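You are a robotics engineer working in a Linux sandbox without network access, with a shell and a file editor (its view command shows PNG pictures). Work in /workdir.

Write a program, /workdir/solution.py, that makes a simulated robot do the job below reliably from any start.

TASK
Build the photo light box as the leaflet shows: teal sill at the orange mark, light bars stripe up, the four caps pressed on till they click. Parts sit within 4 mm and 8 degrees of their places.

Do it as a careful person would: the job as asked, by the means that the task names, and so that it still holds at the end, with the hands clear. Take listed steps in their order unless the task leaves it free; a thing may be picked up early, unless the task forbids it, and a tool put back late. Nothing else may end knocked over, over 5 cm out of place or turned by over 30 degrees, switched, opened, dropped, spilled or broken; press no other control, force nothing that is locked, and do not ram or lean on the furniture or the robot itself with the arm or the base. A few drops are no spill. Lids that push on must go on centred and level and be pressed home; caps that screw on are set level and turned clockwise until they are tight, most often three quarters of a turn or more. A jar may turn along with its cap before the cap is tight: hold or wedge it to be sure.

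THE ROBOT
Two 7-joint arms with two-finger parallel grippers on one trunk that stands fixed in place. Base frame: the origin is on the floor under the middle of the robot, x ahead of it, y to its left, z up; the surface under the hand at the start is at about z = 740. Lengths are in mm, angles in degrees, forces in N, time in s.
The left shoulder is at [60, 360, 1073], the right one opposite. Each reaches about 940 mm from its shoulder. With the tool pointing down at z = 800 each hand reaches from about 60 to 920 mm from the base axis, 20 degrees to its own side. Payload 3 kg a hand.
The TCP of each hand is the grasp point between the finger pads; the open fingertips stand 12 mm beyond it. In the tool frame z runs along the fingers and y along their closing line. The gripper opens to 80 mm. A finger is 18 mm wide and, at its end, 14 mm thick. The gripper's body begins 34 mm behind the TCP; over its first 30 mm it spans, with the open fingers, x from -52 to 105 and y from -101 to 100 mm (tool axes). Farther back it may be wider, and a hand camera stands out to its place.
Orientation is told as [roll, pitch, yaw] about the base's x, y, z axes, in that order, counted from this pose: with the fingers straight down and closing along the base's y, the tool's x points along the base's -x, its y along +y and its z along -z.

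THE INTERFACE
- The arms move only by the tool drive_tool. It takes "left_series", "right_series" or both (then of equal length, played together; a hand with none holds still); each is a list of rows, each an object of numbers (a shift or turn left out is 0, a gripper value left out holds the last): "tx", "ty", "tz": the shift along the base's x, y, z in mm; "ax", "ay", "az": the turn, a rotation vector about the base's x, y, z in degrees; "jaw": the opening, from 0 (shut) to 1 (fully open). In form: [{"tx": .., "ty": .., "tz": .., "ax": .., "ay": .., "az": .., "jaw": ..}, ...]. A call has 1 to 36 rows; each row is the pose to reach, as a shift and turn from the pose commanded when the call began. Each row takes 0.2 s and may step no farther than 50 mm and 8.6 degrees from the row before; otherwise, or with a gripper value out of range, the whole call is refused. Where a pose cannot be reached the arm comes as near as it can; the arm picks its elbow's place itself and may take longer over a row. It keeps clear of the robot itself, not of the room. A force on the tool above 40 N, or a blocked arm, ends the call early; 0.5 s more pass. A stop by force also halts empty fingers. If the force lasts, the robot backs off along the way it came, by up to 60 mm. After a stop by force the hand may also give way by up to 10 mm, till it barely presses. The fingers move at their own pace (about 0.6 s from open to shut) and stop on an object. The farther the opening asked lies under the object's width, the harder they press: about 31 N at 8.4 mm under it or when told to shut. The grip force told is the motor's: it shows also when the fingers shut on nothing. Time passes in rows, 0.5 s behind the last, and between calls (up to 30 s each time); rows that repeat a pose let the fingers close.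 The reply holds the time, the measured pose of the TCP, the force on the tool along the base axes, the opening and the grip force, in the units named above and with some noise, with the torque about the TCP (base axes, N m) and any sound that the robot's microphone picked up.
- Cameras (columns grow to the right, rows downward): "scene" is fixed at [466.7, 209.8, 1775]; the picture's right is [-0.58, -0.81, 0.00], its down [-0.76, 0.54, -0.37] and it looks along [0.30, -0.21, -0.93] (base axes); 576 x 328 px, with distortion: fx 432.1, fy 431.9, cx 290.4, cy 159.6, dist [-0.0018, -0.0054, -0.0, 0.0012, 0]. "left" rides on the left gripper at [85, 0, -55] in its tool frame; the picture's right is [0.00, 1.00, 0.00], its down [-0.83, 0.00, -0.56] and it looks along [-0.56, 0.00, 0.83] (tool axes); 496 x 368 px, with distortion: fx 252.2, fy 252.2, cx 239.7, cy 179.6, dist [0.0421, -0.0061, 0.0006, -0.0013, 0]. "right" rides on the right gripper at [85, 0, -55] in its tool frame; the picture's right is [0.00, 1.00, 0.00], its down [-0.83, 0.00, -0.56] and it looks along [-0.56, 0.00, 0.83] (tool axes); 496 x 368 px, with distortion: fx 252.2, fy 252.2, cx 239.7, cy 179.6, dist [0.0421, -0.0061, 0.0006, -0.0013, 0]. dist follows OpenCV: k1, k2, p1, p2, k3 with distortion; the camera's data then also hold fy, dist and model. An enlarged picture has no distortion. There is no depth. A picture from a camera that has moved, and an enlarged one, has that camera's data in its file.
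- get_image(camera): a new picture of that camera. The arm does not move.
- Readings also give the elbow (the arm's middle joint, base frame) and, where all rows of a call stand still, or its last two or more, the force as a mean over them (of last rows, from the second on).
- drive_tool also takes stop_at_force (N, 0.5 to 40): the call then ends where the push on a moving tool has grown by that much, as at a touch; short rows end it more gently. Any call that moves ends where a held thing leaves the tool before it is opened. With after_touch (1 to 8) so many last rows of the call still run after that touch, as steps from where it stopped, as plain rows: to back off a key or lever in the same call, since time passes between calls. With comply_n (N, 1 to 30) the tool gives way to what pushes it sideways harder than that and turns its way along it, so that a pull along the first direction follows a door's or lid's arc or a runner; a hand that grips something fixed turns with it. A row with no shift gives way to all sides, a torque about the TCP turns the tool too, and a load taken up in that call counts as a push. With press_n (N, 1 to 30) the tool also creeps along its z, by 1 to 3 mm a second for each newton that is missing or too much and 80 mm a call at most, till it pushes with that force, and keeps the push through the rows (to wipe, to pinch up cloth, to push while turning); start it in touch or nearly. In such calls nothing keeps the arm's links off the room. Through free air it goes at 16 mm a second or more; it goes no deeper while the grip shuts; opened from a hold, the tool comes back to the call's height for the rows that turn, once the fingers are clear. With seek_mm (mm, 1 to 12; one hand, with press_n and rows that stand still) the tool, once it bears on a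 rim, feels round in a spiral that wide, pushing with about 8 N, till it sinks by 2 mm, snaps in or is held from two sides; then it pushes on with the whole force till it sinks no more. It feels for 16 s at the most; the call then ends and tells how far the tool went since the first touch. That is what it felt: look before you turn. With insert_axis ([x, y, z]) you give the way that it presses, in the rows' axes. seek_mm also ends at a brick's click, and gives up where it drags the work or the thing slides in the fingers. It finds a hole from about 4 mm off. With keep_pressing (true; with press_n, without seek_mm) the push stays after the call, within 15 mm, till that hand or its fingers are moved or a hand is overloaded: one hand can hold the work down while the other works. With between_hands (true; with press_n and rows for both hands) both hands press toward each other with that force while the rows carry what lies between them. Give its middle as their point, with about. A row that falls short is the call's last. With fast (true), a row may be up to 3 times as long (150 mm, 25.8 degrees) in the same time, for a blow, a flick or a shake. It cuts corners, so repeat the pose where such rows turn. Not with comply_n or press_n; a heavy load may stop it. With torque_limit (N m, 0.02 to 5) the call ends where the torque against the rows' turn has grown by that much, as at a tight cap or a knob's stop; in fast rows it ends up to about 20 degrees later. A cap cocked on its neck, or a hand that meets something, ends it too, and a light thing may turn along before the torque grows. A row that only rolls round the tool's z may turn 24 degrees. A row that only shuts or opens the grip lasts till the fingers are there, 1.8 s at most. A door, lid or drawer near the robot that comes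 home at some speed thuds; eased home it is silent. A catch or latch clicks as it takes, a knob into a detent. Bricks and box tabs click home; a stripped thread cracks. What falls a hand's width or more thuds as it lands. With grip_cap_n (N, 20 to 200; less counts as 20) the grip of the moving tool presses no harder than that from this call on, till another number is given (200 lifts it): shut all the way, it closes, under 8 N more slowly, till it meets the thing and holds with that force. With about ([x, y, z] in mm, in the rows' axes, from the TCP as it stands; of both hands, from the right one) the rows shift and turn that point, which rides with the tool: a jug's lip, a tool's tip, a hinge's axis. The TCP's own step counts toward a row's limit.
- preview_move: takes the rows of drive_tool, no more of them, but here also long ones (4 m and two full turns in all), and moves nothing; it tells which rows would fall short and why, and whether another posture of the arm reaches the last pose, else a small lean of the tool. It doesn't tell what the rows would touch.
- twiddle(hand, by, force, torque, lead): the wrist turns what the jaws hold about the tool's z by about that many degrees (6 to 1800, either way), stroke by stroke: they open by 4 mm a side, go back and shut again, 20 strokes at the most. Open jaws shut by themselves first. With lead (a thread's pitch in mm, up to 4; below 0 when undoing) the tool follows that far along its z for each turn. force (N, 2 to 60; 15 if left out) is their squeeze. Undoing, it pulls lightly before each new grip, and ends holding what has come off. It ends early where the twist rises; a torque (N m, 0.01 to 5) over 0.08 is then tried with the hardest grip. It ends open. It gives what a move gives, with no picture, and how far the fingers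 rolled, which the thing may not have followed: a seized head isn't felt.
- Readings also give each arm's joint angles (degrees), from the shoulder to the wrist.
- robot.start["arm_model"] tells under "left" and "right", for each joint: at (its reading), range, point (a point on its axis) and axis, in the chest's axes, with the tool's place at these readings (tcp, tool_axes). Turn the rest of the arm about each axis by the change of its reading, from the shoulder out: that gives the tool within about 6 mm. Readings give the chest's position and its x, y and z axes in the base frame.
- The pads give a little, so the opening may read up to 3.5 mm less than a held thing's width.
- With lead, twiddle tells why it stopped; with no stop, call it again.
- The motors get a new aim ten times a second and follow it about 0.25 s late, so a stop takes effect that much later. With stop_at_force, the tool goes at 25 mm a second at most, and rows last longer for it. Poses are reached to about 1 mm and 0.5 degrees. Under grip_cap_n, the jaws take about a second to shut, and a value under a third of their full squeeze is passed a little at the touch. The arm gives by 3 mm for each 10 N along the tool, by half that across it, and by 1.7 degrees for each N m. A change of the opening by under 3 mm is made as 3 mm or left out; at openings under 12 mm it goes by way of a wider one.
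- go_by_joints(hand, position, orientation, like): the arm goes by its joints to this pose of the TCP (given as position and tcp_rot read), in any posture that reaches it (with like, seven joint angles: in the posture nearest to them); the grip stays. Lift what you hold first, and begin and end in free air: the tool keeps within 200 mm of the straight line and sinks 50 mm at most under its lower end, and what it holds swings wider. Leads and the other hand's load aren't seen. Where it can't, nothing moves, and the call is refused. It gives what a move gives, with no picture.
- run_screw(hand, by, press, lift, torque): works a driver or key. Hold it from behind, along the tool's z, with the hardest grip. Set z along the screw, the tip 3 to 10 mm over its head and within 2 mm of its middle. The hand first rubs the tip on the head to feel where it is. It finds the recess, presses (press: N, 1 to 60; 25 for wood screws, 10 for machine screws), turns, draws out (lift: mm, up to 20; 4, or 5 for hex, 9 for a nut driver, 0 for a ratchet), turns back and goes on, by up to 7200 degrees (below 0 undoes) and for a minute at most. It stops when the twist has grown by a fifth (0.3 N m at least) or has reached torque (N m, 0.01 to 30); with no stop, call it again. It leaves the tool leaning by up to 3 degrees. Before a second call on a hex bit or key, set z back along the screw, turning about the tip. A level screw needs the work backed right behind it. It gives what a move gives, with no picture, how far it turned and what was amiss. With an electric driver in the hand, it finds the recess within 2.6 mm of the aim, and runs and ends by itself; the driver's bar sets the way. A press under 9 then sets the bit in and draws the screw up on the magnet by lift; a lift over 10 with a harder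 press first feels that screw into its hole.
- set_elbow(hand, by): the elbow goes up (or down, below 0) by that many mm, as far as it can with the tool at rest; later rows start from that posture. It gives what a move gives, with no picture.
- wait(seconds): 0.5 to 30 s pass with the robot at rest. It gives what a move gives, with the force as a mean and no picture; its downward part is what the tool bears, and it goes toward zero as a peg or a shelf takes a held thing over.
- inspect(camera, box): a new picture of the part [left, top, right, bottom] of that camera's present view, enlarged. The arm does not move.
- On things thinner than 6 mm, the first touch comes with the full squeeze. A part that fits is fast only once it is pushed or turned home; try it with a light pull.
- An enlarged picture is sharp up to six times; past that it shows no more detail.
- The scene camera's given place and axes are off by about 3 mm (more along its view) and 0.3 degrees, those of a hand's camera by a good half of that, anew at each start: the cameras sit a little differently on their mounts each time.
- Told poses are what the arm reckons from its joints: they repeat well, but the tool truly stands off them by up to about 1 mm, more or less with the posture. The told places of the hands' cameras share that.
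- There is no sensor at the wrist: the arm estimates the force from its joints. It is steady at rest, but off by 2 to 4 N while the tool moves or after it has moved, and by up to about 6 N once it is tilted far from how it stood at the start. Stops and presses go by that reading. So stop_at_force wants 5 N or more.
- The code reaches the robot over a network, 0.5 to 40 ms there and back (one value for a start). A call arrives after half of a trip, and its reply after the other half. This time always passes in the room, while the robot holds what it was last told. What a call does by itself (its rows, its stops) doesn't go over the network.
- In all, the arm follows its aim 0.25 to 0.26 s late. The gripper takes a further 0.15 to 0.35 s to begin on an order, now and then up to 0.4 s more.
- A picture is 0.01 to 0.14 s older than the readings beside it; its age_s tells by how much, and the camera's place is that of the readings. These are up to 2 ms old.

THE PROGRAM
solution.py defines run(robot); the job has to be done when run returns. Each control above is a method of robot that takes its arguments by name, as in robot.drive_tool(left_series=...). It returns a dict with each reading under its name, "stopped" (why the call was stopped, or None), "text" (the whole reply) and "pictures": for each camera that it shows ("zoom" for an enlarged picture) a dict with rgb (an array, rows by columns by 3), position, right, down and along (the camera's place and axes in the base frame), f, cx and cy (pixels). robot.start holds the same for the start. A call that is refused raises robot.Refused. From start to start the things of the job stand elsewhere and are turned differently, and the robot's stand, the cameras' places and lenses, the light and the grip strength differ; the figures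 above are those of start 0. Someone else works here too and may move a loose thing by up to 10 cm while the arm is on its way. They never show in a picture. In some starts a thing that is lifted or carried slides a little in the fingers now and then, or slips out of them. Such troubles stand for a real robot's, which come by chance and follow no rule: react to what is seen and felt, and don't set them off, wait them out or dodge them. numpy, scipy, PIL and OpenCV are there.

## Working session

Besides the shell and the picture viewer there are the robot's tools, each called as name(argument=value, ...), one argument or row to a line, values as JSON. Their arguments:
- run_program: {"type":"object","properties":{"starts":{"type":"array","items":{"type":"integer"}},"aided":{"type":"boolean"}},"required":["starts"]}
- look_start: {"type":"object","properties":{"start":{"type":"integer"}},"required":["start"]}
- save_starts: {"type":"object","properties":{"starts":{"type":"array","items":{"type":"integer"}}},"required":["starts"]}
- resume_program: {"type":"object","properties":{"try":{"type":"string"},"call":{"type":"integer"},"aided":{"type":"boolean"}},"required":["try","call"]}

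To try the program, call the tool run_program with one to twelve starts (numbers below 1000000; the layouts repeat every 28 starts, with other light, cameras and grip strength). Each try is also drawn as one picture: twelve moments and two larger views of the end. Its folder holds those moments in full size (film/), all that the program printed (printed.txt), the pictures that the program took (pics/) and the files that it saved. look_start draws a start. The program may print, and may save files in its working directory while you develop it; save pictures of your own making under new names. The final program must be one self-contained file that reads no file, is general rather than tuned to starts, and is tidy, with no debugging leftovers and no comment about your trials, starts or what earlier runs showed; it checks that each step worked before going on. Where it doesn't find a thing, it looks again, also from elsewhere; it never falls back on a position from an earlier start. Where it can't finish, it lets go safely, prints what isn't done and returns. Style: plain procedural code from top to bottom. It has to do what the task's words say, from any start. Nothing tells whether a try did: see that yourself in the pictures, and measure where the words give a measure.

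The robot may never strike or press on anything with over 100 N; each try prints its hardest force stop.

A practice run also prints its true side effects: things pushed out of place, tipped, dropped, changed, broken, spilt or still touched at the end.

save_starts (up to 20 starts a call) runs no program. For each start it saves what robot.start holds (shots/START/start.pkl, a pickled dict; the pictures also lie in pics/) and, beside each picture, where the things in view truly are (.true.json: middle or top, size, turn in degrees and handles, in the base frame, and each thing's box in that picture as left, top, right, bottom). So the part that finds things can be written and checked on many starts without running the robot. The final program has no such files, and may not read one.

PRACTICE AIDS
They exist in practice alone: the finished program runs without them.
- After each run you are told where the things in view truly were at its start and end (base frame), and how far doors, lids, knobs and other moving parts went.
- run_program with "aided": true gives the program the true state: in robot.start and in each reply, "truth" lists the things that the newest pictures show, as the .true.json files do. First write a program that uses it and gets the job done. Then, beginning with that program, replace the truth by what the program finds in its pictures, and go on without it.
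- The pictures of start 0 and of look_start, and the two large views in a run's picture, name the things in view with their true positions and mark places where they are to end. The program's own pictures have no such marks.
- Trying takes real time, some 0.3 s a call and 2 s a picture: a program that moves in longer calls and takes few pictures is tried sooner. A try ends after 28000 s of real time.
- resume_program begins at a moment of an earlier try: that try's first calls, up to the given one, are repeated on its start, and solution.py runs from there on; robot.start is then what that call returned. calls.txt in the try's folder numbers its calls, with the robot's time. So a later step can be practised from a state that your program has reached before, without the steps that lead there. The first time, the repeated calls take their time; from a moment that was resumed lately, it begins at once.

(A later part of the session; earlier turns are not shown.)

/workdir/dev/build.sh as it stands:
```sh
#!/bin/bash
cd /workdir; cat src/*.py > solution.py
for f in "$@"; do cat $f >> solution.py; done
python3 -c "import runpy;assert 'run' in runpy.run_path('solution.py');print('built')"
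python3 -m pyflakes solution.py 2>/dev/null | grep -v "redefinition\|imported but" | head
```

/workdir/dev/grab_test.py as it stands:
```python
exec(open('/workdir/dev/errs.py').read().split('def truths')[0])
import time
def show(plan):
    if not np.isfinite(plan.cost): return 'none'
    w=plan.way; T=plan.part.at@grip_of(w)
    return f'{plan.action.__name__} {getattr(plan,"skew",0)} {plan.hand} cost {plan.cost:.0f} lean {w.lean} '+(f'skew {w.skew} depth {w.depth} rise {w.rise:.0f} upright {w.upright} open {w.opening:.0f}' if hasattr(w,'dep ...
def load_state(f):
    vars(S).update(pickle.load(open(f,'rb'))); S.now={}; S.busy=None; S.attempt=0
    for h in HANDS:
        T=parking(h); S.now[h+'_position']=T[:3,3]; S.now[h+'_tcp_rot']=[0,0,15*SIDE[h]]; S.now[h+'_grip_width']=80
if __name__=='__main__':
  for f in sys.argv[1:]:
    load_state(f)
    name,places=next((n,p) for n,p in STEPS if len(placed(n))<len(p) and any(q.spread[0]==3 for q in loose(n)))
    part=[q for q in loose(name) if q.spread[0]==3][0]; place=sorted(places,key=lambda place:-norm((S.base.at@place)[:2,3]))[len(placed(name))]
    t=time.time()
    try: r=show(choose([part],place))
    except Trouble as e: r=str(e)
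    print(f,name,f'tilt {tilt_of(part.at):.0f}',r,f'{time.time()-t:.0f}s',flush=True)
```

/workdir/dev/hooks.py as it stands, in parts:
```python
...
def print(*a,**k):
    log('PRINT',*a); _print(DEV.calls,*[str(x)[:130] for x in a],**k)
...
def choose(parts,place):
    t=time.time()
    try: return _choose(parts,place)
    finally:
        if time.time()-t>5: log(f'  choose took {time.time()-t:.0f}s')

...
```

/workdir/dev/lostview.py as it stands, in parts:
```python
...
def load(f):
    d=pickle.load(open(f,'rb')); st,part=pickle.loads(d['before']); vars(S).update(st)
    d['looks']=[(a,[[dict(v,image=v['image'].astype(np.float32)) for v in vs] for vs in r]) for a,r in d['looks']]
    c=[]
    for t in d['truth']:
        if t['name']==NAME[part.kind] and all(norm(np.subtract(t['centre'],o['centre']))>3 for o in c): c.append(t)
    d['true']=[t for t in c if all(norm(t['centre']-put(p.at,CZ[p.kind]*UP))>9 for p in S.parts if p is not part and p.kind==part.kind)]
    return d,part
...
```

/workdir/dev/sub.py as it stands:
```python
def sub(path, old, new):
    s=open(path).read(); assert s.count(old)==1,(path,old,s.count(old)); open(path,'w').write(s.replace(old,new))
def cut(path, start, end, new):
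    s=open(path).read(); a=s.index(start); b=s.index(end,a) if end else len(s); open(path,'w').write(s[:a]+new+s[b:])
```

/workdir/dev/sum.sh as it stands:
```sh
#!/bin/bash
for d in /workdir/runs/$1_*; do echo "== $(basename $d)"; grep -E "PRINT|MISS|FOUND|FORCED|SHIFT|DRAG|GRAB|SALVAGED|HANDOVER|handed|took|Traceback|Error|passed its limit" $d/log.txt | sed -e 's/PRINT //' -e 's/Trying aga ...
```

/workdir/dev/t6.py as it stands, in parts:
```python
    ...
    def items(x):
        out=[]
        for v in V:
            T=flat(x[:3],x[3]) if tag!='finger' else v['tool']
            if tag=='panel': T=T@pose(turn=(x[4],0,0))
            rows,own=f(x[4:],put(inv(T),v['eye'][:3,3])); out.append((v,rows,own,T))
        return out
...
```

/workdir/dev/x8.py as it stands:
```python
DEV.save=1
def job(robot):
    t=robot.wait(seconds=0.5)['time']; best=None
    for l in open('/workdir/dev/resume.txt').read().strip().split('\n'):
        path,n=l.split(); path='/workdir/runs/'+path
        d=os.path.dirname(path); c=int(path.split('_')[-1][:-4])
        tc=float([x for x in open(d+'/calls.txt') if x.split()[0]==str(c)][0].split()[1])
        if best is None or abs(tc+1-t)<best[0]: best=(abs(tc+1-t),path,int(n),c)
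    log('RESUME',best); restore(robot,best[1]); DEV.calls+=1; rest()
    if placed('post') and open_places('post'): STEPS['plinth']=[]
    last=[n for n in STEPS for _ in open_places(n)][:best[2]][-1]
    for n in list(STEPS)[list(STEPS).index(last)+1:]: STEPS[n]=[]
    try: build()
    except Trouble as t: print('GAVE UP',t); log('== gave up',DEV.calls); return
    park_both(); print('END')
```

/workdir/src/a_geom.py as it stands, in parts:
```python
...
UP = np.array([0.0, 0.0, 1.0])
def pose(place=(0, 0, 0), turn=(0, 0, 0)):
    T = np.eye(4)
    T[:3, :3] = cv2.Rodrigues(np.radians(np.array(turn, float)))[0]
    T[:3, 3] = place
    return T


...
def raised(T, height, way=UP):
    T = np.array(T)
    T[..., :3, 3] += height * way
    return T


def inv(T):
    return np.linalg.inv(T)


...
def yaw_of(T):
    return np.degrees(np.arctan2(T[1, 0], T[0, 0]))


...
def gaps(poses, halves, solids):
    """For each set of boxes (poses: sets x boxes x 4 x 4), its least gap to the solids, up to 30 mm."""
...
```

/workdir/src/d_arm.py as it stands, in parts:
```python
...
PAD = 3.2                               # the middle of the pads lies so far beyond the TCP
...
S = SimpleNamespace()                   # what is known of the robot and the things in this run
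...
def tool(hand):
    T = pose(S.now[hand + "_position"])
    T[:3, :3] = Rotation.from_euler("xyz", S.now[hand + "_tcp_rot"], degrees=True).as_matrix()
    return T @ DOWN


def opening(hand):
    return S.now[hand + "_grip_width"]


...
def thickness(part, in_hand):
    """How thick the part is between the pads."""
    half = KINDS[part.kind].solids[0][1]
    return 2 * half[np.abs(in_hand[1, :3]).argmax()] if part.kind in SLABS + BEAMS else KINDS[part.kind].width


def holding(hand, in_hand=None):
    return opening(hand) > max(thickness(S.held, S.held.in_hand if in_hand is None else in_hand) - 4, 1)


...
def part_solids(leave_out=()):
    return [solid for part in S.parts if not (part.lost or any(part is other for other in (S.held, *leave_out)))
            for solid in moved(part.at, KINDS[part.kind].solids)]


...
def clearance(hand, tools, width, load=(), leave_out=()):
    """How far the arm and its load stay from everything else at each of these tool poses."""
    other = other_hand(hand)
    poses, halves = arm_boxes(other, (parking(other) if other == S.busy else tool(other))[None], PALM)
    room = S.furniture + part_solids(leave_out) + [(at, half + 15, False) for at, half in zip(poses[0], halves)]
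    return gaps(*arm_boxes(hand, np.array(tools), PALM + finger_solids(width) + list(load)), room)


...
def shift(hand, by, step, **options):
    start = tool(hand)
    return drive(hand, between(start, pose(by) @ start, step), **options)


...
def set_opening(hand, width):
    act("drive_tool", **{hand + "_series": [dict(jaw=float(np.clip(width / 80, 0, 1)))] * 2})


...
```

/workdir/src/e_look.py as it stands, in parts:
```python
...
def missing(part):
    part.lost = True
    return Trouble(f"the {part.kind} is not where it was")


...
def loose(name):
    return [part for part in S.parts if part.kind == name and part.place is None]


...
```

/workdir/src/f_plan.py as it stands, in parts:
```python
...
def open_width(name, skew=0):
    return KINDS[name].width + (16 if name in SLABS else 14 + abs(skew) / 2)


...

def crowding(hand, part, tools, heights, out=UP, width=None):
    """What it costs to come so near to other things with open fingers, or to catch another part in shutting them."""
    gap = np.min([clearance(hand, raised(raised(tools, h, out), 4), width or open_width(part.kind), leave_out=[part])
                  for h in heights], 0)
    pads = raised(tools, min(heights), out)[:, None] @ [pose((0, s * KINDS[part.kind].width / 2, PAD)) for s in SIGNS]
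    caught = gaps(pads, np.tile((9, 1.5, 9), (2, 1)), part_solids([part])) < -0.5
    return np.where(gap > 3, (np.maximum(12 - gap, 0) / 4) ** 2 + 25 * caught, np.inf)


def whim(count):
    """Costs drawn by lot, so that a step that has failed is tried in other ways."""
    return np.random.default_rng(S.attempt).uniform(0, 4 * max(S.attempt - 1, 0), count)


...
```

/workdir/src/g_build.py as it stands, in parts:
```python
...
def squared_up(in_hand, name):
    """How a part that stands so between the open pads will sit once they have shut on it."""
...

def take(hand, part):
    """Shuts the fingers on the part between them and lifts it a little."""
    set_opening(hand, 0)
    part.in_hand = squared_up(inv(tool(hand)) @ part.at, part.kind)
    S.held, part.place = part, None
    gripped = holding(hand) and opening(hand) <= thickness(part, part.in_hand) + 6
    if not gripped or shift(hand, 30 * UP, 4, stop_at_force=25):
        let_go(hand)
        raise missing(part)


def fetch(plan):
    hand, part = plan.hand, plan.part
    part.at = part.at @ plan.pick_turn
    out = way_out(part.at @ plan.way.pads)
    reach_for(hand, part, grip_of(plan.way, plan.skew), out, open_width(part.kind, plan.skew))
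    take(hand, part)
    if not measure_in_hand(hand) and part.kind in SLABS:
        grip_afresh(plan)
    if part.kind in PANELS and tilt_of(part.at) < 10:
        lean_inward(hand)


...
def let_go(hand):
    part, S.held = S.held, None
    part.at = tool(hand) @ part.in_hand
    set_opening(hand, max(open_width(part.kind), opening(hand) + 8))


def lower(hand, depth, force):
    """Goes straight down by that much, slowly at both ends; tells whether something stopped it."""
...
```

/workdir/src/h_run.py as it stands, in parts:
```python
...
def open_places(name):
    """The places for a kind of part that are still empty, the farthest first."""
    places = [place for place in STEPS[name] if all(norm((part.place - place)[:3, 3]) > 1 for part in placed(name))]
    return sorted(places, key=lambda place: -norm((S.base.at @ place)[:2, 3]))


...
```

run_program(
  starts=[1014,1027],
  aided=true,
)

```text
start 1014: the program ran to its end; ended at 976 s after 814 calls; force stops 0; side effects: none; picture: runs/064_start1014/film.png
truly, at the start (base frame, mm): light box base middle [745.0, -36.0, 762.0], turned 82.0 degrees; show plinth middle [746.0, 156.0, 759.0], turned -93.0 degrees; grooved post middle [895.0, 136.0, 827.0], turned -93.0 degrees; grooved post middle [905.0, -198.0, 827.0], turned -90.0 degrees; grooved post middle [825.0, 140.0, 827.0], turned -93.0 degrees; grooved post middle [835.0, -198.0, 827.0], turned -90.0 degrees; backdrop panel middle [906.0, 303.0, 800.0], turned -93.0 degrees; diffuser panel middle [852.0, 306.0, 800.0], turned -93.0 degrees; diffuser panel middle [797.0, 309.0, 800.0], turned -93.0 degrees; front sill middle [745.0, 312.0, 762.0], turned -93.0 degrees; side rail middle [695.0, 294.0, 760.0],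 turned -93.0 degrees; light bar middle [697.0, -310.0, 761.0], turned -90.0 degrees; side rail middle [643.0, 296.0, 760.0], turned -93.0 degrees; light bar middle [645.0, -310.0, 761.0], turned -90.0 degrees; diffuser roof middle [862.0, -355.0, 761.0], turned -90.0 degrees; corner cap middle [792.0, -197.0, 755.0], turned 179.0 degrees
truly, at the end (base frame, mm): light box base middle [696.0, -1.0, 762.0], turned 81.0 degrees; show plinth middle [696.0, 0.0, 783.0], turned -124.0 degrees; grooved post middle [611.0, -63.0, 826.0], turned -99.0 degrees; grooved post middle [634.0, 85.0, 826.0], turned -9.0 degrees; grooved post middle [782.0, 62.0, 826.0], turned -99.0 degrees; backdrop panel middle [622.0, 11.0, 824.0], turned -99.0 degrees; diffuser panel middle [685.0, -74.0, 824.0], turned -9.0 degrees; diffuser panel middle [708.0, 73.0, 824.0], turned -9.0 degrees; front sill middle [770.0, -13.0, 786.0], turned 81.0 degrees; side rail middle [685.0, -75.0, 882.0], turned 171.0 degrees; light bar middle [622.0, 11.0, 891.0], turned -99.0 degrees; side rail middle [707.0, 74.0, 882.0], turned -9.0 degrees; light bar middle [770.0, -12.0, 891.0], turned -99.0 degrees; diffuser roof middle [696.0, 1.0, 894.0], turned -99.0 degrees; corner cap middle [611.0, -63.0, 903.0], turned -150.0 degrees; corner cap middle [634.0, 86.0, 903.0], turned -40.0 degrees
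480 Trying again: the rail slipped out of the fingers.
810 The light box is built.

start 1027: the program ran to its end; ended at 937 s after 797 calls; force stops 0; side effects: none; picture: runs/064_start1027/film.png
truly, at the start (base frame, mm): light box base middle [707.0, -42.0, 762.0], turned -95.0 degrees; show plinth middle [714.0, 172.0, 759.0], turned 91.0 degrees; grooved post middle [855.0, 118.0, 827.0], turned -90.0 degrees; grooved post middle [857.0, -205.0, 827.0], turned -90.0 degrees; grooved post middle [785.0, 118.0, 827.0], turned -90.0 degrees; grooved post middle [787.0, -205.0, 827.0], turned -90.0 degrees; backdrop panel middle [857.0, 285.0, 800.0], turned -90.0 degrees; diffuser panel middle [802.0, 285.0, 800.0], turned -90.0 degrees; diffuser panel middle [747.0, 285.0, 800.0], turned -90.0 degrees; front sill middle [695.0, 285.0, 762.0], turned -90.0 degrees; side rail middle [647.0, 264.0, 760.0], turned -90.0 degrees; light bar middle [649.0, -317.0, 761.0], turned -90.0 degrees; side rail middle [595.0, 264.0, 760.0], turned -90.0 degrees; light bar middle [597.0, -317.0, 761.0], turned -90.0 degrees; diffuser roof middle [818.0, -433.0, 758.0], turned -75.0 degrees; corner cap middle [749.0, -234.0, 755.0], turned 60.0 degrees
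truly, at the end (base frame, mm): light box base middle [657.0, -27.0, 762.0], turned -97.0 degrees; show plinth middle [657.0, -27.0, 783.0], turned 144.0 degrees; grooved post middle [574.0, -93.0, 825.0], turned -97.0 degrees; grooved post middle [591.0, 56.0, 825.0], turned -97.0 degrees; grooved post middle [741.0, 39.0, 826.0], turned -97.0 degrees; backdrop panel middle [733.0, -35.0, 824.0], turned -97.0 degrees; diffuser panel middle [649.0, -101.0, 824.0], turned -6.0 degrees; diffuser panel middle [667.0, 47.0, 824.0], turned -6.0 degrees; front sill middle [583.0, -18.0, 786.0], turned -97.0 degrees; side rail middle [649.0, -102.0, 882.0], turned -7.0 degrees; light bar middle [583.0, -19.0, 891.0], turned -96.0 degrees; side rail middle [666.0, 48.0, 882.0], turned -6.0 degrees; light bar middle [732.0, -36.0, 891.0], turned -96.0 degrees; diffuser roof middle [657.0, -26.0, 894.0], turned -96.0 degrees; corner cap middle [574.0, -93.0, 903.0], turned 66.0 degrees; corner cap middle [591.0, 56.0, 903.0], turned -4.0 degrees
793 The light box is built.
```

```bash
cd /workdir && dev/sum.sh 064
```

```text
== 064_start1014
FOUND rail [700.09 294.65 760.07] tilt 1 31s ('err', ([ 0.09, -0.35,  0.07]), 0)
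The light box is built.
== 064_start1027
The light box is built.
```

View /workdir/runs/063_start1027/film.png

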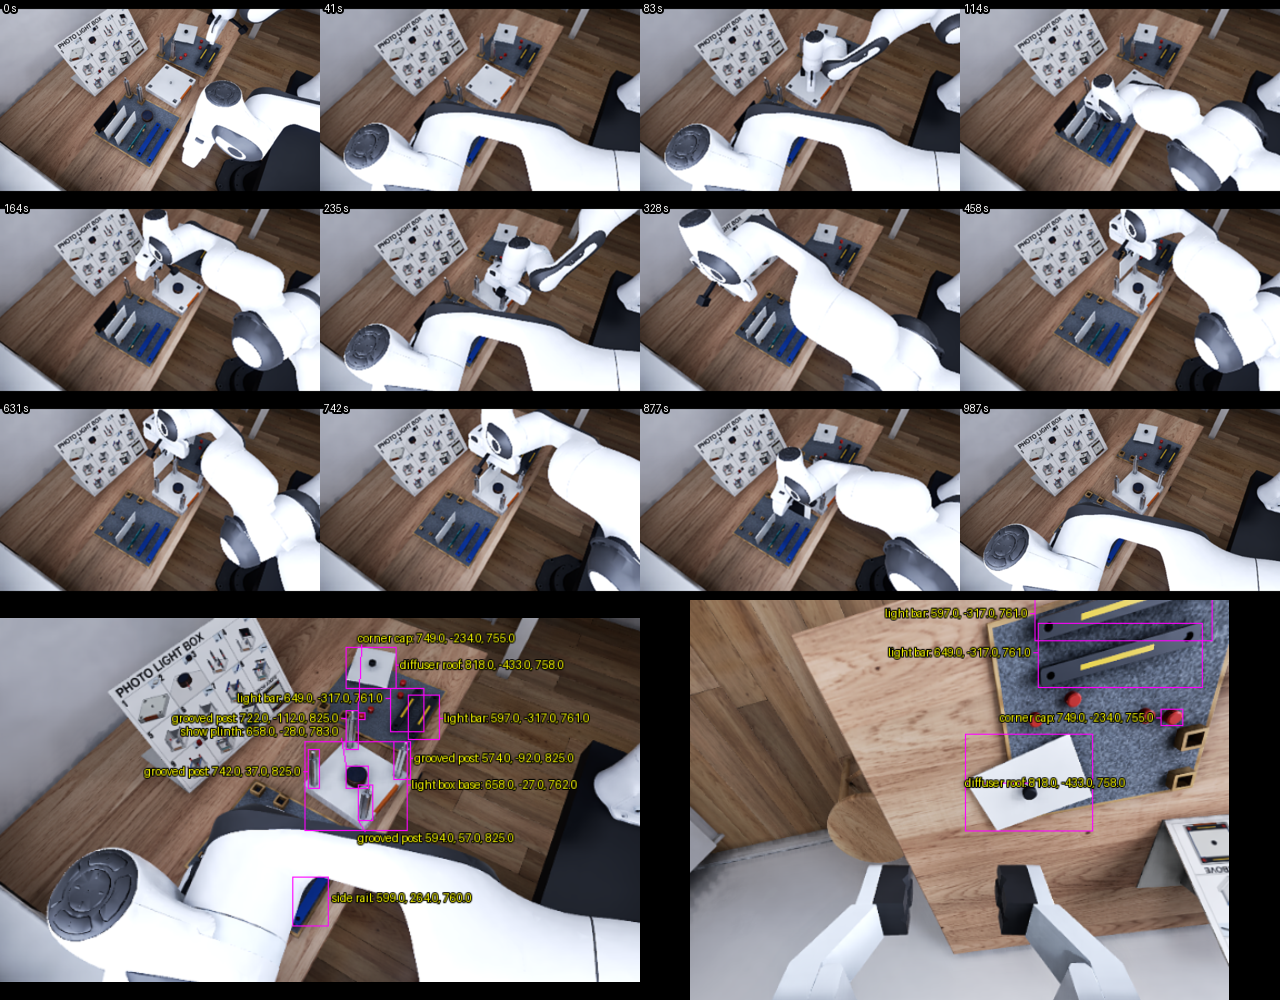

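```bash
cd /workdir && sed -n 255,400p runs/063_start1027/calls.txt | awk '{printf "%s:%s:%s ", $1,$2,substr($4,1,4)}'; echo; ls runs/063_start1027/pics | grep png | sort -n | awk -F_ '$1>255 && $1<480' | tr '\n' ' '; cat runs/063_start1027/pics/$(ls runs/063_start1027/pics | grep json | sort -n | sed -n 100p)
```

```text
255:282.0:prev 256:286.9:driv 257:286.9:insp 258:287.1:prev 259:289.2:driv 260:290.3:driv 261:292.6:driv 262:292.6:insp 263:294.4:driv 264:296.5:driv 265:296.5:insp 266:296.5:insp 267:298.3:driv 268:298.3:prev 269:301.9:driv 270:303.9:wait 271:305.2:driv 272:305.2:prev 273:308.8:driv 274:310.3:driv 275:311.3:wait 276:311.3:insp 277:311.4:prev 278:314.5:driv 279:315.5:wait 280:315.5:insp 281:315.5:prev 282:318.6:driv 283:319.7:wait 284:319.7:insp 285:322.7:prev 286:323.6:driv 287:324.6:wait 288:324.6:insp 289:324.6:insp 290:324.7:insp 291:324.7:insp 292:324.7:prev 293:327.8:driv 294:328.9:wait 295:328.9:insp 296:328.9:insp 297:328.9:insp 298:328.9:insp 299:329.0:prev 300:332.1:driv 301:333.1:wait 302:333.1:insp 303:333.2:insp 304:333.2:insp 305:333.2:insp 306:338.2:driv 307:338.3:prev 308:342.0:driv 309:342.1:insp 310:342.2:prev 311:343.9:driv 312:345.0:driv 313:347.1:driv 314:347.1:insp 315:353.2:driv 316:354.7:driv 317:356.7:wait 318:360.8:driv 319:360.9:prev 320:365.0:driv 321:366.5:driv 322:367.5:wait 323:367.5:insp 324:367.6:prev 325:370.7:driv 326:371.7:wait 327:371.7:insp 328:371.8:prev 329:374.9:driv 330:375.9:wait 331:375.9:insp 332:378.8:prev 333:379.7:driv 334:380.7:wait 335:380.8:insp 336:380.8:insp 337:380.8:insp 338:380.8:insp 339:380.9:prev 340:384.0:driv 341:385.0:wait 342:385.0:insp 343:385.0:insp 344:385.1:insp 345:385.1:insp 346:385.1:prev 347:388.2:driv 348:389.2:wait 349:389.3:insp 350:389.3:insp 351:389.3:insp 352:389.3:insp 353:394.2:driv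 354:394.3:prev 355:398.2:driv 356:398.2:insp 357:398.4:prev 358:399.9:driv 359:401.0:driv 360:403.1:driv 361:403.1:insp 362:409.2:driv 363:411.4:driv 364:411.4:insp 365:411.5:insp 366:412.1:prev 367:417.9:driv 368:418.9:wait 369:418.9:insp 370:418.9:insp 371:419.0:prev 372:420.3:driv 373:421.3:wait 374:421.3:insp 375:421.4:insp 376:421.9:prev 377:423.6:driv 378:423.7:insp 379:423.8:insp 380:424.6:driv 381:424.7:prev 382:431.0:driv 383:436.3:driv 384:437.6:driv 385:438.6:driv 386:444.3:driv 387:444.3:get_ 388:445.4:driv 389:447.5:driv 390:447.5:insp 391:447.5:insp 392:450.2:wait 393:452.3:driv 394:452.4:prev 395:458.3:driv 396:459.3:wait 397:459.3:insp 398:459.4:insp 399:459.4:prev 400:460.9:driv 
260_zoom.png 263_zoom.png 264_zoom.png 269_zoom.png 270_zoom.png 273_zoom.png 274_zoom.png 284_zoom.png 288_zoom.png 293_zoom.png 297_zoom.png 298_zoom.png 309_zoom.png 313_zoom.png 317_zoom.png 321_zoom.png 322_zoom.png 323_zoom.png 324_zoom.png 329_zoom.png 330_zoom.png 331_zoom.png 332_zoom.png 336_zoom.png 337_zoom.png 338_zoom.png 339_zoom.png 343_zoom.png 349_zoom.png 359_zoom.png 363_zoom.png 367_zoom.png 371_zoom.png 372_zoom.png 373_zoom.png 374_zoom.png 378_zoom.png 379_zoom.png 380_zoom.png 381_zoom.png 386_zoom.png 387_zoom.png 388_zoom.png 389_zoom.png 393_zoom.png 398_zoom.png 402_zoom.png 403_zoom.png 407_zoom.png 408_zoom.png 412_zoom.png 413_zoom.png 416_zoom.png 417_zoom.png 426_left.png 429_zoom.png 430_zoom.png 437_zoom.png 438_zoom.png 442_zoom.png 443_zoom.png 446_zoom.png 459_zoom.png 469_left.png 472_zoom.png 473_zoom.png {"position": [820.2, 390.6, 1133.6], "right": [0.9991, -0.0416, 0.0001], "down": [-0.0343, -0.8231, 0.5669], "along": [-0.0235, -0.5664, -0.8238], "f": 866.6, "cx": 295.8, "cy": 445.2, "age_s": 0.048}
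```

```bash
cd /workdir && cat > dev/mont.py <<'EOF'
import sys,glob,cv2,numpy as np,os
d='/workdir/runs/'+sys.argv[1]; ims=[]
for n in sys.argv[2:]:
    f=glob.glob(f'{d}/pics/{int(n):03d}_*.png')[0]
    im=cv2.resize(cv2.imread(f),(496,368)); cv2.putText(im,os.path.basename(f),(4,16),0,0.55,(255,0,255),2); ims.append(im)
n=4; ims+=[ims[0]*0]*(-len(ims)%n)
cv2.imwrite('/tmp/e.png',np.vstack([np.hstack(ims[i:i+n]) for i in range(0,len(ims),n)]))
EOF
python3 dev/mont.py 063_start1027 293 309 313 317 343 349 359 363 367 393 398 402 403 416 426 429
```

```text
(no output)
```

View /tmp/e.png

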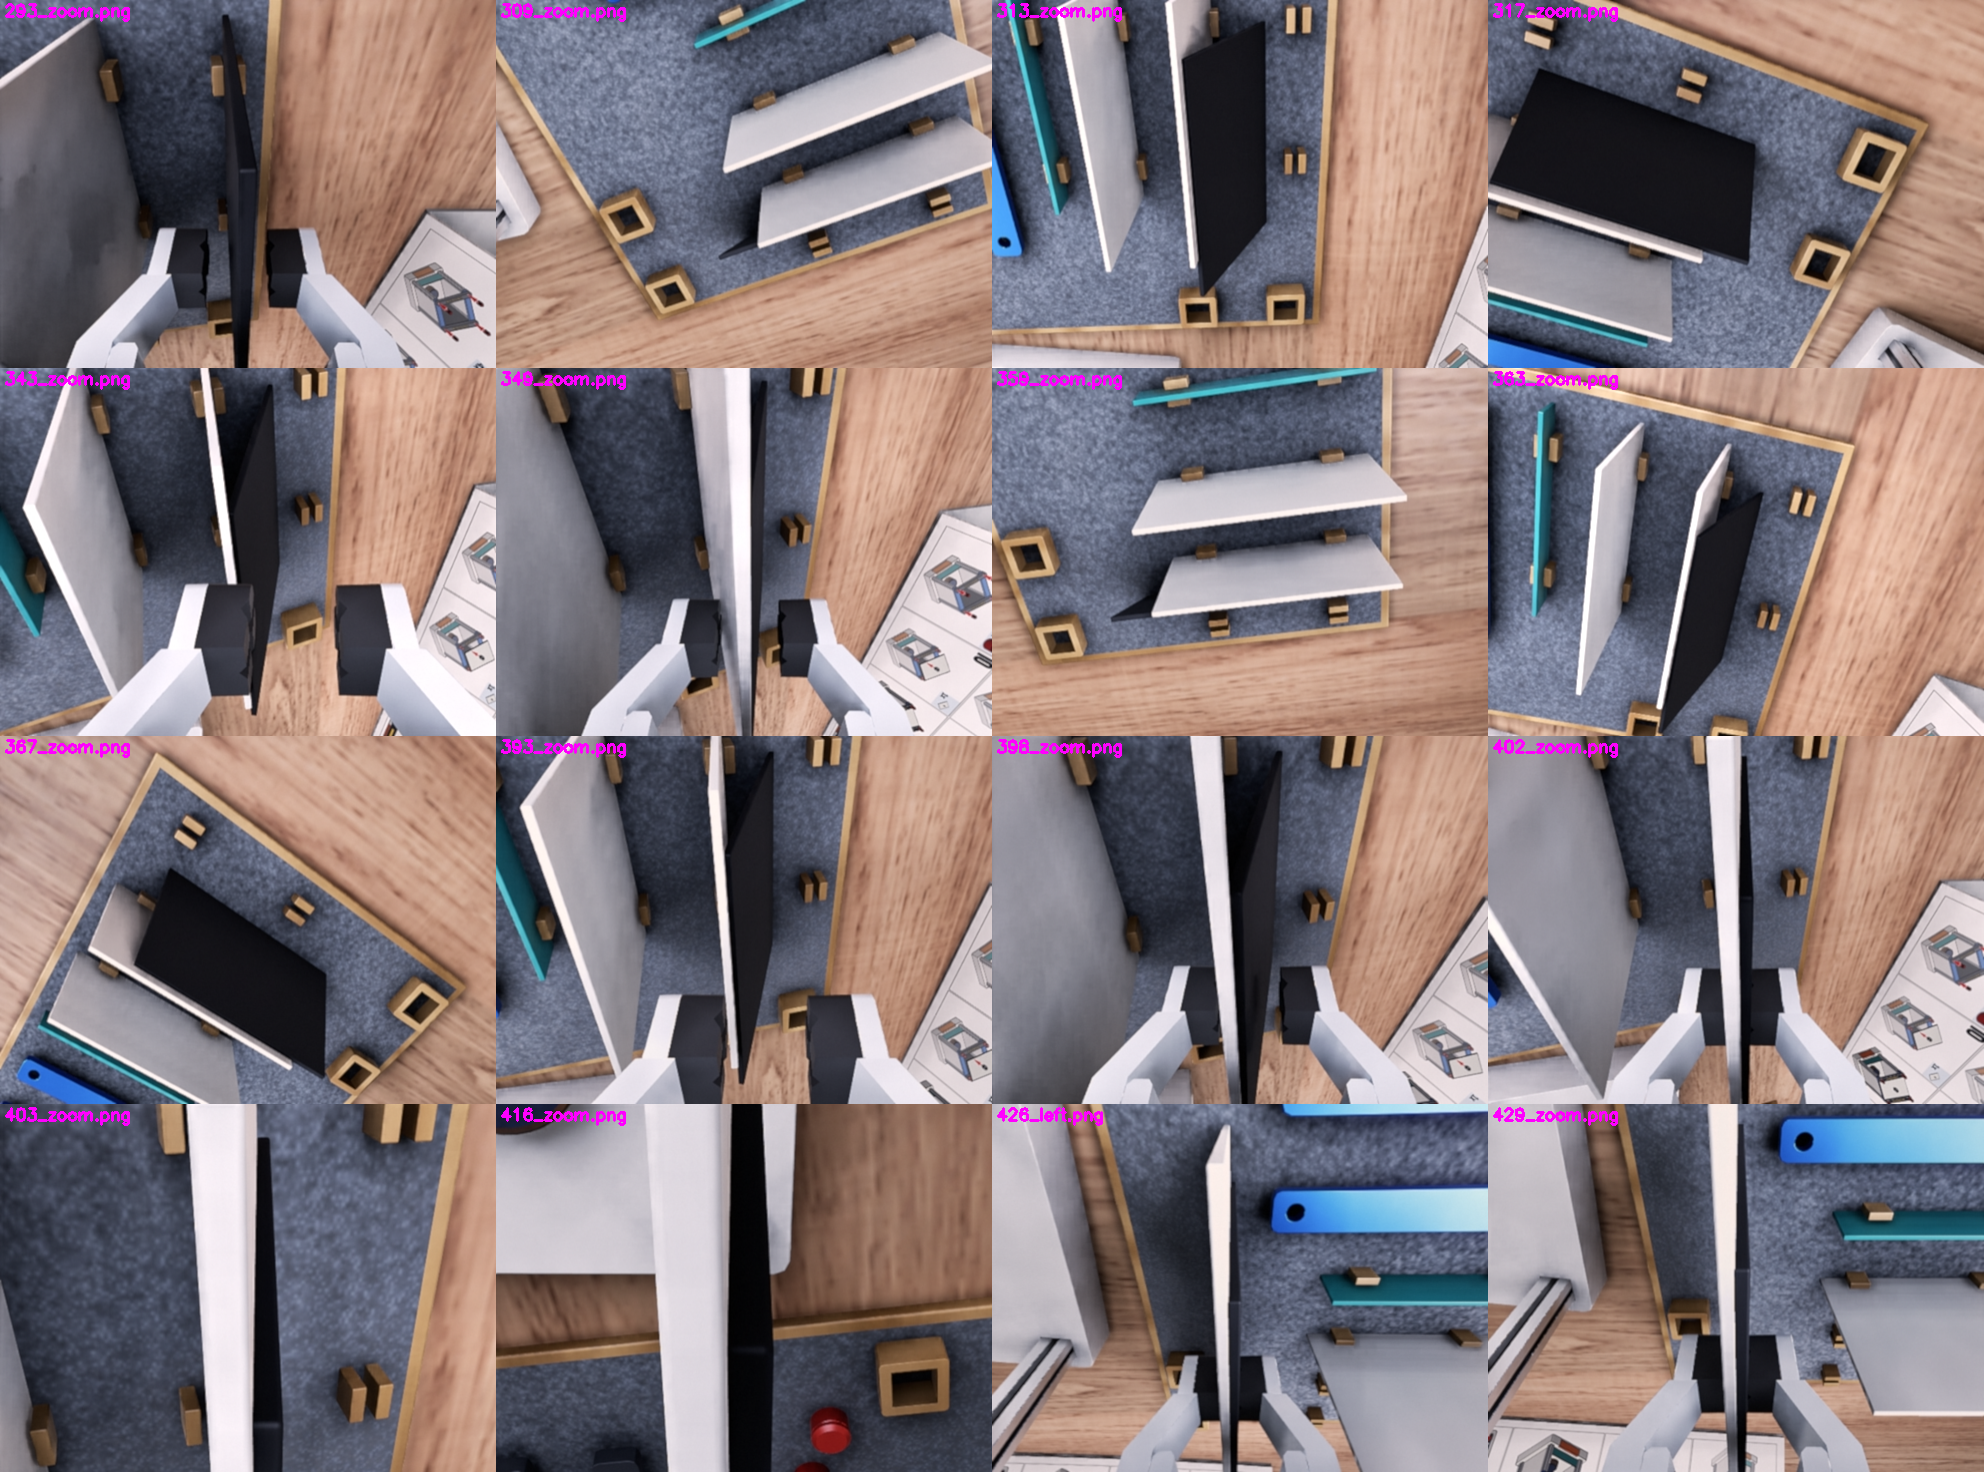

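```bash
cd /workdir && ls runs/063_start1014/pics | grep png | sort -n | tail -42 | tr '\n' ' '; python3 - <<'EOF'
import glob,collections
c=collections.Counter()
for f in glob.glob('/workdir/runs/0[456]*/joints.txt'):
    for l in open(f):
        w=l.split()
        try: x=float(w[-1])
        except: continue
        if len(w)>5 and 0.3<x<10: c[round(x*2)/2]+=1
print(sorted(c.items()))
EOF
python3 dev/mont.py 063_start1014 $(ls runs/063_start1014/pics | grep png | sort -n | tail -9 | cut -d_ -f1 | head -8); ls runs/064_start1014/state* runs/064_start1027/state* | xargs -n1 basename | tr '\n' ' '; grep checkpoint runs/064_start1014/log.txt | tail -7; grep checkpoint runs/064_start1027/log.txt | head -6; tail -120 runs/063_start1014/calls.txt | awk '{printf "%s:%s:%s ", $1,$2,substr($4,1,4)}'
```

```text
801_zoom.png 802_zoom.png 803_zoom.png 807_zoom.png 808_zoom.png 809_zoom.png 813_zoom.png 818_zoom.png 822_zoom.png 826_zoom.png 827_zoom.png 828_zoom.png 832_zoom.png 833_zoom.png 834_zoom.png 838_zoom.png 839_zoom.png 840_zoom.png 844_zoom.png 848_zoom.png 853_zoom.png 857_zoom.png 858_zoom.png 859_zoom.png 863_zoom.png 864_zoom.png 865_zoom.png 869_zoom.png 870_zoom.png 871_zoom.png 875_zoom.png 879_zoom.png 883_zoom.png 888_zoom.png 889_zoom.png 890_zoom.png 894_zoom.png 895_zoom.png 896_zoom.png 900_zoom.png 901_zoom.png 902_zoom.png [(2.0, 461), (2.5, 1960), (3.0, 179), (3.5, 3), (4.0, 5), (4.5, 3), (5.0, 2), (5.5, 3), (7.0, 4), (8.0, 28), (8.5, 4), (9.0, 7), (9.5, 59), (10.0, 69)]
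state_120.pkl state_156.pkl state_193.pkl state_226.pkl state_258.pkl state_303.pkl state_348.pkl state_384.pkl state_428.pkl state_469.pkl state_483.pkl state_517.pkl state_556.pkl state_594.pkl state_630.pkl state_669.pkl state_703.pkl state_737.pkl state_770.pkl state_810.pkl state_123.pkl state_158.pkl state_190.pkl state_228.pkl state_259.pkl state_297.pkl state_335.pkl state_372.pkl state_413.pkl state_453.pkl state_493.pkl state_535.pkl state_576.pkl state_622.pkl state_668.pkl state_705.pkl state_743.pkl state_793.pkl == checkpoint bar call 594 t 727.0
== checkpoint bar call 630 t 769.2
== checkpoint cap call 669 t 816.2
== checkpoint cap call 703 t 854.2
== checkpoint cap call 737 t 893.5
== checkpoint cap call 770 t 931.2
== checkpoint roof call 810 t 971.1
== checkpoint plinth call 123 t 134.4
== checkpoint post call 158 t 170.8
== checkpoint post call 190 t 206.2
== checkpoint post call 228 t 249.0
== checkpoint post call 259 t 289.1
== checkpoint backdrop call 297 t 344.7
731:884.0:prev 732:887.2:driv 733:888.2:wait 734:888.2:insp 735:888.2:prev 736:891.4:driv 737:892.4:wait 738:892.4:insp 739:904.1:prev 740:905.1:driv 741:906.1:wait 742:906.1:insp 743:906.1:insp 744:906.2:insp 745:906.2:prev 746:909.3:driv 747:910.3:wait 748:910.4:insp 749:910.4:insp 750:910.4:insp 751:910.4:prev 752:913.6:driv 753:914.6:wait 754:914.6:insp 755:914.6:insp 756:914.7:insp 757:933.1:prev 758:934.3:driv 759:935.3:wait 760:935.3:insp 761:935.3:prev 762:938.5:driv 763:939.5:wait 764:939.5:insp 765:939.5:prev 766:942.6:driv 767:943.7:wait 768:943.7:insp 769:956.1:prev 770:957.0:driv 771:958.0:wait 772:958.0:insp 773:958.0:insp 774:958.1:insp 775:958.1:prev 776:961.2:driv 777:962.2:wait 778:962.3:insp 779:962.3:insp 780:962.3:insp 781:962.4:prev 782:965.5:driv 783:966.5:wait 784:966.5:insp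 785:966.5:insp 786:966.6:insp 787:978.6:prev 788:980.4:driv 789:981.4:wait 790:981.4:insp 791:981.4:prev 792:984.5:driv 793:985.6:wait 794:985.6:insp 795:985.6:prev 796:988.7:driv 797:989.8:wait 798:989.8:insp 799:1000.8:prev 800:1001.7:driv 801:1002.7:wait 802:1002.7:insp 803:1002.7:insp 804:1002.8:insp 805:1002.8:prev 806:1005.9:driv 807:1006.9:wait 808:1007.0:insp 809:1007.0:insp 810:1007.0:insp 811:1007.0:prev 812:1010.2:driv 813:1011.2:wait 814:1011.2:insp 815:1011.2:insp 816:1011.2:insp 817:1021.9:prev 818:1024.4:driv 819:1025.4:wait 820:1025.4:insp 821:1025.5:prev 822:1028.6:driv 823:1029.6:wait 824:1029.6:insp 825:1029.7:prev 826:1032.8:driv 827:1033.8:wait 828:1033.8:insp 829:1045.6:prev 830:1046.5:driv 831:1047.5:wait 832:1047.5:insp 833:1047.6:insp 834:1047.6:insp 835:1047.6:prev 836:1050.8:driv 837:1051.8:wait 838:1051.8:insp 839:1051.8:insp 840:1051.8:insp 841:1051.9:prev 842:1055.0:driv 843:1056.0:wait 844:1056.0:insp 845:1056.1:insp 846:1056.1:insp 847:1073.8:prev 848:1075.8:driv 849:1075.8:prev 850:1076.7:driv 
```

View /tmp/e.png

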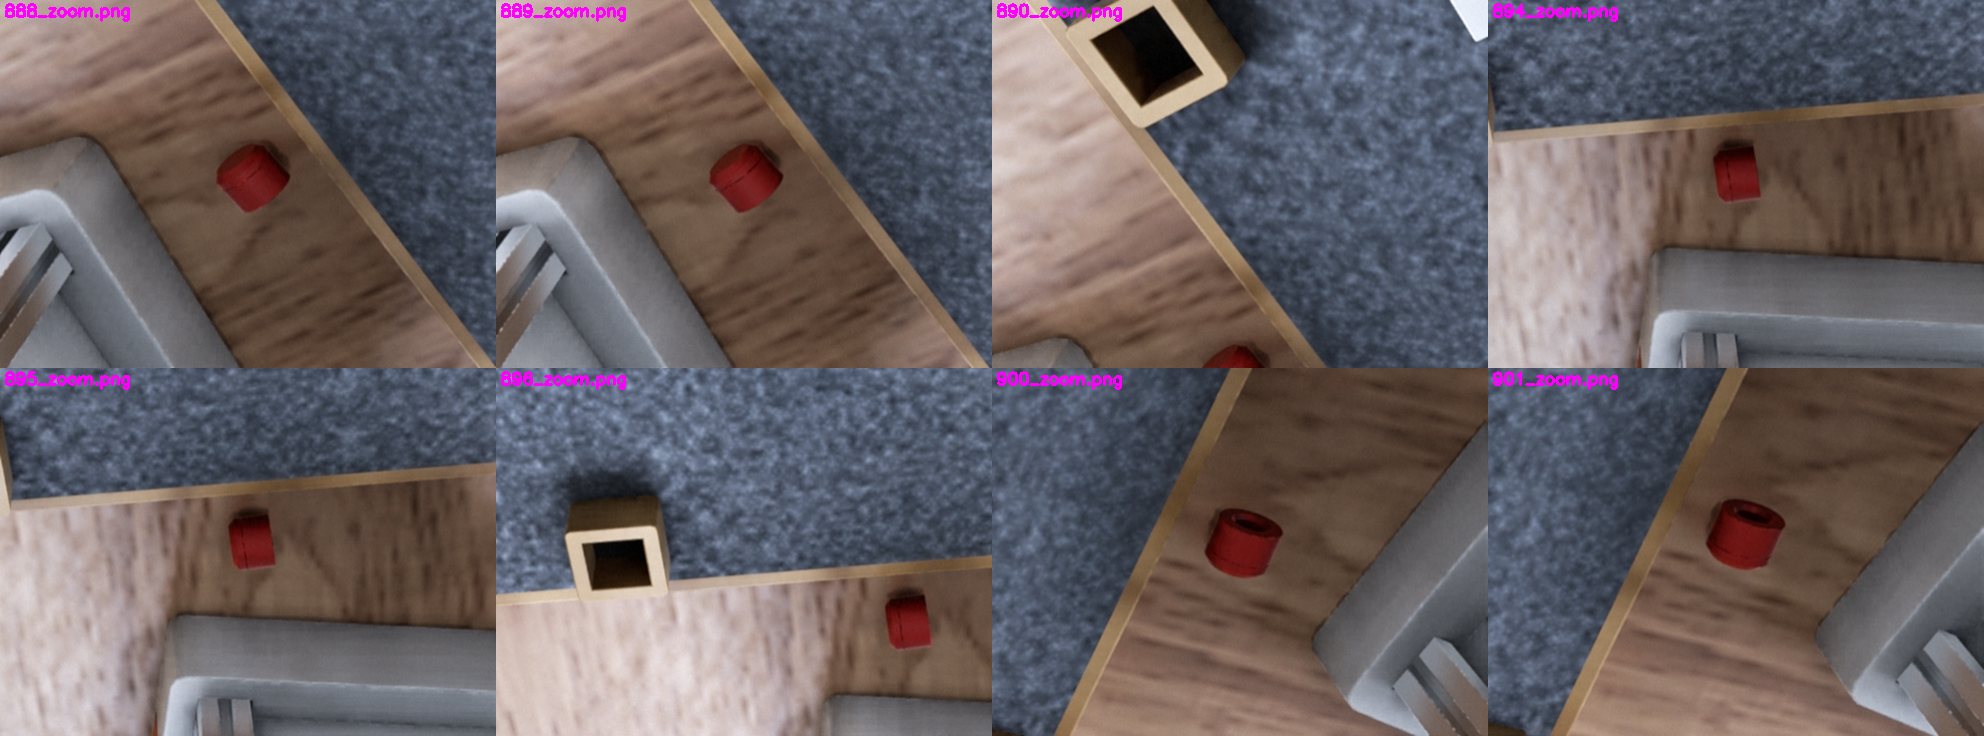

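```bash
cd /workdir && python3 - <<'EOF'
import glob
for f in sorted(glob.glob('/workdir/runs/0[3456]*/joints.txt')):
    L=open(f).read().split('\n'); out=[]
    for i,l in enumerate(L):
        w=l.split()
        try: x=float(w[-1])
        except: continue
        if len(w)>5 and 3.3<x<6.5: out.append((w[0],L[i-1].split()[-1],x,L[i+1].split()[-1]))
    if out: print(f[14:28],out)
EOF
(OMP_NUM_THREADS=1 timeout 570 python3 dev/bench_plan.py backdrop > o1.txt 2>&1 &  OMP_NUM_THREADS=1 timeout 570 python3 dev/bench_plan.py diffuser,sill > o2.txt 2>&1; wait); cp o1.txt dev/old_b.txt; cp o2.txt dev/old_d.txt; cut -c1-150 o1.txt o2.txt | wc -l
```

```text
036_start120/j [('207', '18.7', 5.0, '2.2')]
036_start121/j [('211', '18.8', 3.6, '2.6')]
036_start123/j [('240', '18.9', 3.7, '2.6')]
037_start140/j [('460', '19.4', 5.4, '2.5')]
039_start168/j [('263', '19.0', 3.8, '2.5')]
039_start174/j [('249', '18.8', 4.8, '2.2')]
039_start186/j [('254', '18.9', 4.3, '2.4')]
042_start202/j [('266', '18.7', 4.8, '2.0')]
52Traceback (most recent call last):
  File "<stdin>", line 8, in <module>
IndexError: list index out of range
```

```bash
cd /workdir && cat > /tmp/ed.py <<'EOF'
exec(open('/workdir/dev/sub.py').read())
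F='/workdir/src/f_plan.py'; G='/workdir/src/g_build.py'
cut(F,'def crowding(','def whim(','''def crowding(hand, part, tools, heights, out=UP, width=None):
    """What it costs to come so near to other things with open fingers; no other part may get between them."""
    width = width or open_width(part.kind)
    gap = np.min([clearance(hand, raised(raised(tools, h, out), 4), width, leave_out=[part]) for h in heights], 0)
    jaws = raised(tools, min(heights), out)[:, None] @ pose(PAD * UP)
    caught = gaps(jaws, np.array([(10, width / 2, 8)]), part_solids([part])) < 0
    return np.where((gap > 3) & ~caught, (np.maximum(12 - gap, 0) / 4) ** 2, np.inf)


''')
cut(G,'def take(hand, part):','def fetch(plan):','''def take(hand, part):
    """Shuts the fingers on the part between them and lifts it a little. Two plates at once are put back."""
    set_opening(hand, 0)
    part.in_hand = squared_up(inv(tool(hand)) @ part.at, part.kind)
    S.held, part.place, width = part, None, thickness(part, part.in_hand)
    if holding(hand) and opening(hand) <= width + 6 and not shift(hand, 30 * UP, 4, stop_at_force=25):
        if width > 4 or opening(hand) < width + 1.3:
            return
        lower(hand, 32, 6)
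    let_go(hand)
    raise missing(part)


''')
EOF
python3 /tmp/ed.py; (OMP_NUM_THREADS=1 timeout 570 python3 dev/bench_plan.py backdrop > o1.txt 2>&1 &  OMP_NUM_THREADS=1 timeout 570 python3 dev/bench_plan.py diffuser,sill > o2.txt 2>&1; wait); diff <(cat dev/old_b.txt dev/old_d.txt | sed 's/ [0-9]*s$//') <(cat o1.txt o2.txt | sed 's/ [0-9]*s$//') | cut -c1-190; grep STUCK o1.txt o2.txt
```

```text
37c37
< 037_start144/state_367.pkl diffuser tilt 78 [661.  67. 767.] salvage 0 left cost 29 lean 0 skew 65 depth 17 rise 129 upright False open 55 tooltilt 32
---
> 037_start144/state_367.pkl diffuser tilt 78 [661.  67. 767.] salvage 0 right cost 29 lean 0 skew 60 depth 12 rise 123 upright False open 38 tooltilt 37
45c45
< 052_start210/state_442.pkl diffuser tilt 77 [746. 323. 769.] salvage 0 left cost 13 lean 20 skew -60 depth 12 rise 77 upright True open 43 tooltilt 26
---
> 052_start210/state_442.pkl diffuser tilt 77 [746. 323. 769.] salvage 0 left cost 13 lean 0 skew 50 depth 7 rise 70 upright True open 25 tooltilt 27
50c50
< 055_start255/state_698.pkl diffuser tilt 28 [792. 249. 805.] salvage 0 left cost 9 lean 20 skew 30 depth 17 rise 13 upright True open 27 tooltilt 20
---
> 055_start255/state_698.pkl diffuser tilt 28 [792. 249. 805.] salvage 0 left cost 23 lean -20 skew -55 depth 17 rise 54 upright False open 45 tooltilt 48
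o1.txt:042_start206/state_310.pkl backdrop tilt 85 [934. 352. 745.] STUCK 4s
o1.txt:052_start214/state_300.pkl backdrop tilt 75 [948. 352. 755.] STUCK 3s
o1.txt:055_start258/state_341.pkl backdrop tilt 77 [940. 274. 752.] STUCK 4s
o2.txt:028_start59/state_327.pkl diffuser tilt 76 [681.  60. 765.] STUCK 7s
```

```bash
cd /workdir && sed -n 690,732p runs/063_start1014/calls.txt | awk '{printf "%s:%s:%s ", $1,$2,substr($4,1,4)}'; echo; cat > /tmp/mk.py <<'EOF'
exec(open('/workdir/dev/bench_plan.py').read().rsplit("if __name__",1)[0])
d=pickle.load(open('/workdir/runs/064_start1027/state_259.pkl','rb'))
print(d['base'].at[:3,3],yaw_of(d['base'].at),d['busy'])
for p in d['parts']:
    if p.kind=='backdrop': p.lost=True; p.at=pose((-25,-35,30))@p.at
d['busy']='left'
pickle.dump(d,open('/workdir/runs/063_start1027/state_271.pkl','wb'))
load_state('/workdir/runs/064_start1014/state_669.pkl')
print(S.base.at[:3,3],yaw_of(S.base.at),[(p.at[:3,3],p.place is not None) for p in S.parts if p.kind=='cap'])
p=choose(loose('cap'),open_places('cap')[0]); print(p.part.at[:3,3],p.hand,(S.base.at@open_places('cap')[0])[:3,3])
EOF
python3 /tmp/mk.py; echo "063_start1027/state_271.pkl 3" > dev/resume.txt; dev/build.sh dev/hooks.py dev/x8.py
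```

```text
690:837.8:wait 691:837.8:insp 692:837.9:prev 693:839.2:driv 694:840.2:wait 695:840.3:insp 696:840.5:prev 697:841.8:driv 698:841.8:insp 699:843.4:driv 700:847.0:driv 701:847.9:driv 702:848.8:driv 703:849.7:driv 704:850.7:driv 705:852.4:driv 706:853.9:driv 707:855.0:wait 708:855.0:insp 709:856.2:driv 710:856.2:prev 711:860.8:driv 712:860.8:insp 713:860.9:prev 714:862.2:driv 715:863.4:driv 716:865.1:driv 717:865.1:insp 718:866.8:driv 719:868.9:driv 720:868.9:insp 721:869.4:prev 722:872.6:driv 723:874.6:wait 724:876.0:driv 725:880.1:driv 726:880.1:prev 727:881.6:driv 728:883.0:driv 729:884.0:wait 730:884.0:insp 731:884.0:prev 732:887.2:driv 
[657.  -26.6 739.9] -6.326800137824438 left
[696.6  -0.4 739.7] 170.95664145021618 [(array([ 748.8, -368. ,  747.8]), False), (array([ 746.7, -250.1,  747.8]), False), (array([ 791.7, -197. ,  747.8]), False), (array([782.5,  61.1, 895.5]), True)]
[ 746.7 -250.1  747.8] right [758.9 -86.2 895.4]
built
```

resume_program(
  try="063_start1027",
  call=271,
  aided=true,
)

```text
start 1027: the program ran to its end; ended at 535 s after 168 calls; force stops 0; side effects: none; picture: runs/065_start1027/film.png
truly, at the start (base frame, mm): light box base middle [707.0, -42.0, 762.0], turned -95.0 degrees; show plinth middle [714.0, 172.0, 759.0], turned 91.0 degrees; grooved post middle [855.0, 118.0, 827.0], turned -90.0 degrees; grooved post middle [857.0, -205.0, 827.0], turned -90.0 degrees; grooved post middle [785.0, 118.0, 827.0], turned -90.0 degrees; grooved post middle [787.0, -205.0, 827.0], turned -90.0 degrees; backdrop panel middle [857.0, 285.0, 800.0], turned -90.0 degrees; diffuser panel middle [802.0, 285.0, 800.0], turned -90.0 degrees; diffuser panel middle [747.0, 285.0, 800.0], turned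 -90.0 degrees; front sill middle [695.0, 285.0, 762.0], turned -90.0 degrees; side rail middle [647.0, 264.0, 760.0], turned -90.0 degrees; light bar middle [649.0, -317.0, 761.0], turned -90.0 degrees; side rail middle [595.0, 264.0, 760.0], turned -90.0 degrees; light bar middle [597.0, -317.0, 761.0], turned -90.0 degrees; diffuser roof middle [818.0, -433.0, 758.0], turned -75.0 degrees; corner cap middle [749.0, -234.0, 755.0], turned 60.0 degrees
truly, at the end (base frame, mm): light box base middle [658.0, -27.0, 762.0], turned -98.0 degrees; show plinth middle [658.0, -28.0, 783.0], turned 139.0 degrees; grooved post middle [574.0, -92.0, 825.0], turned -98.0 degrees; grooved post middle [594.0, 57.0, 825.0], turned -8.0 degrees; grooved post middle [742.0, 37.0, 825.0], turned -98.0 degrees; grooved post middle [722.0, -112.0, 825.0], turned -97.0 degrees; backdrop panel middle [733.0, -37.0, 824.0], turned -98.0 degrees; diffuser panel middle [649.0, -102.0, 824.0], turned -8.0 degrees; diffuser panel middle [669.0, 47.0, 824.0], turned -8.0 degrees; front sill middle [694.0, 285.0, 762.0], turned -90.0 degrees; side rail middle [646.0, 264.0, 760.0], turned -90.0 degrees; light bar middle [649.0, -317.0, 761.0], turned -90.0 degrees; side rail middle [594.0, 264.0, 760.0], turned -90.0 degrees; light bar middle [597.0, -317.0, 761.0], turned -90.0 degrees; diffuser roof middle [818.0, -433.0, 758.0], turned -75.0 degrees; corner cap middle [749.0, -234.0, 755.0], turned 60.0 degrees
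439 END
```

```bash
cd /workdir && dev/sum.sh 065; grep PLAN runs/065*/log.txt
```

```text
== 065_start1027
FOUND backdrop [818.35 258.64 796.39] tilt 24 14s ('err', ([ 0.35, -0.36,  0.39]), 25)
  choose took 6s
GRAB backdrop left cost 9 skew -25 lean 0 depth 17 rise 9 upright True open 23 tooltilt 1 edge [796.9  203.13 844.3 ] call 307
SALVAGED 331
END
PLAN diffuser left 0.2 0 [ 0.  0. 83.] 0 0
PLAN diffuser left 0.2 0 [ 0.  0. 83.] 0 0
```

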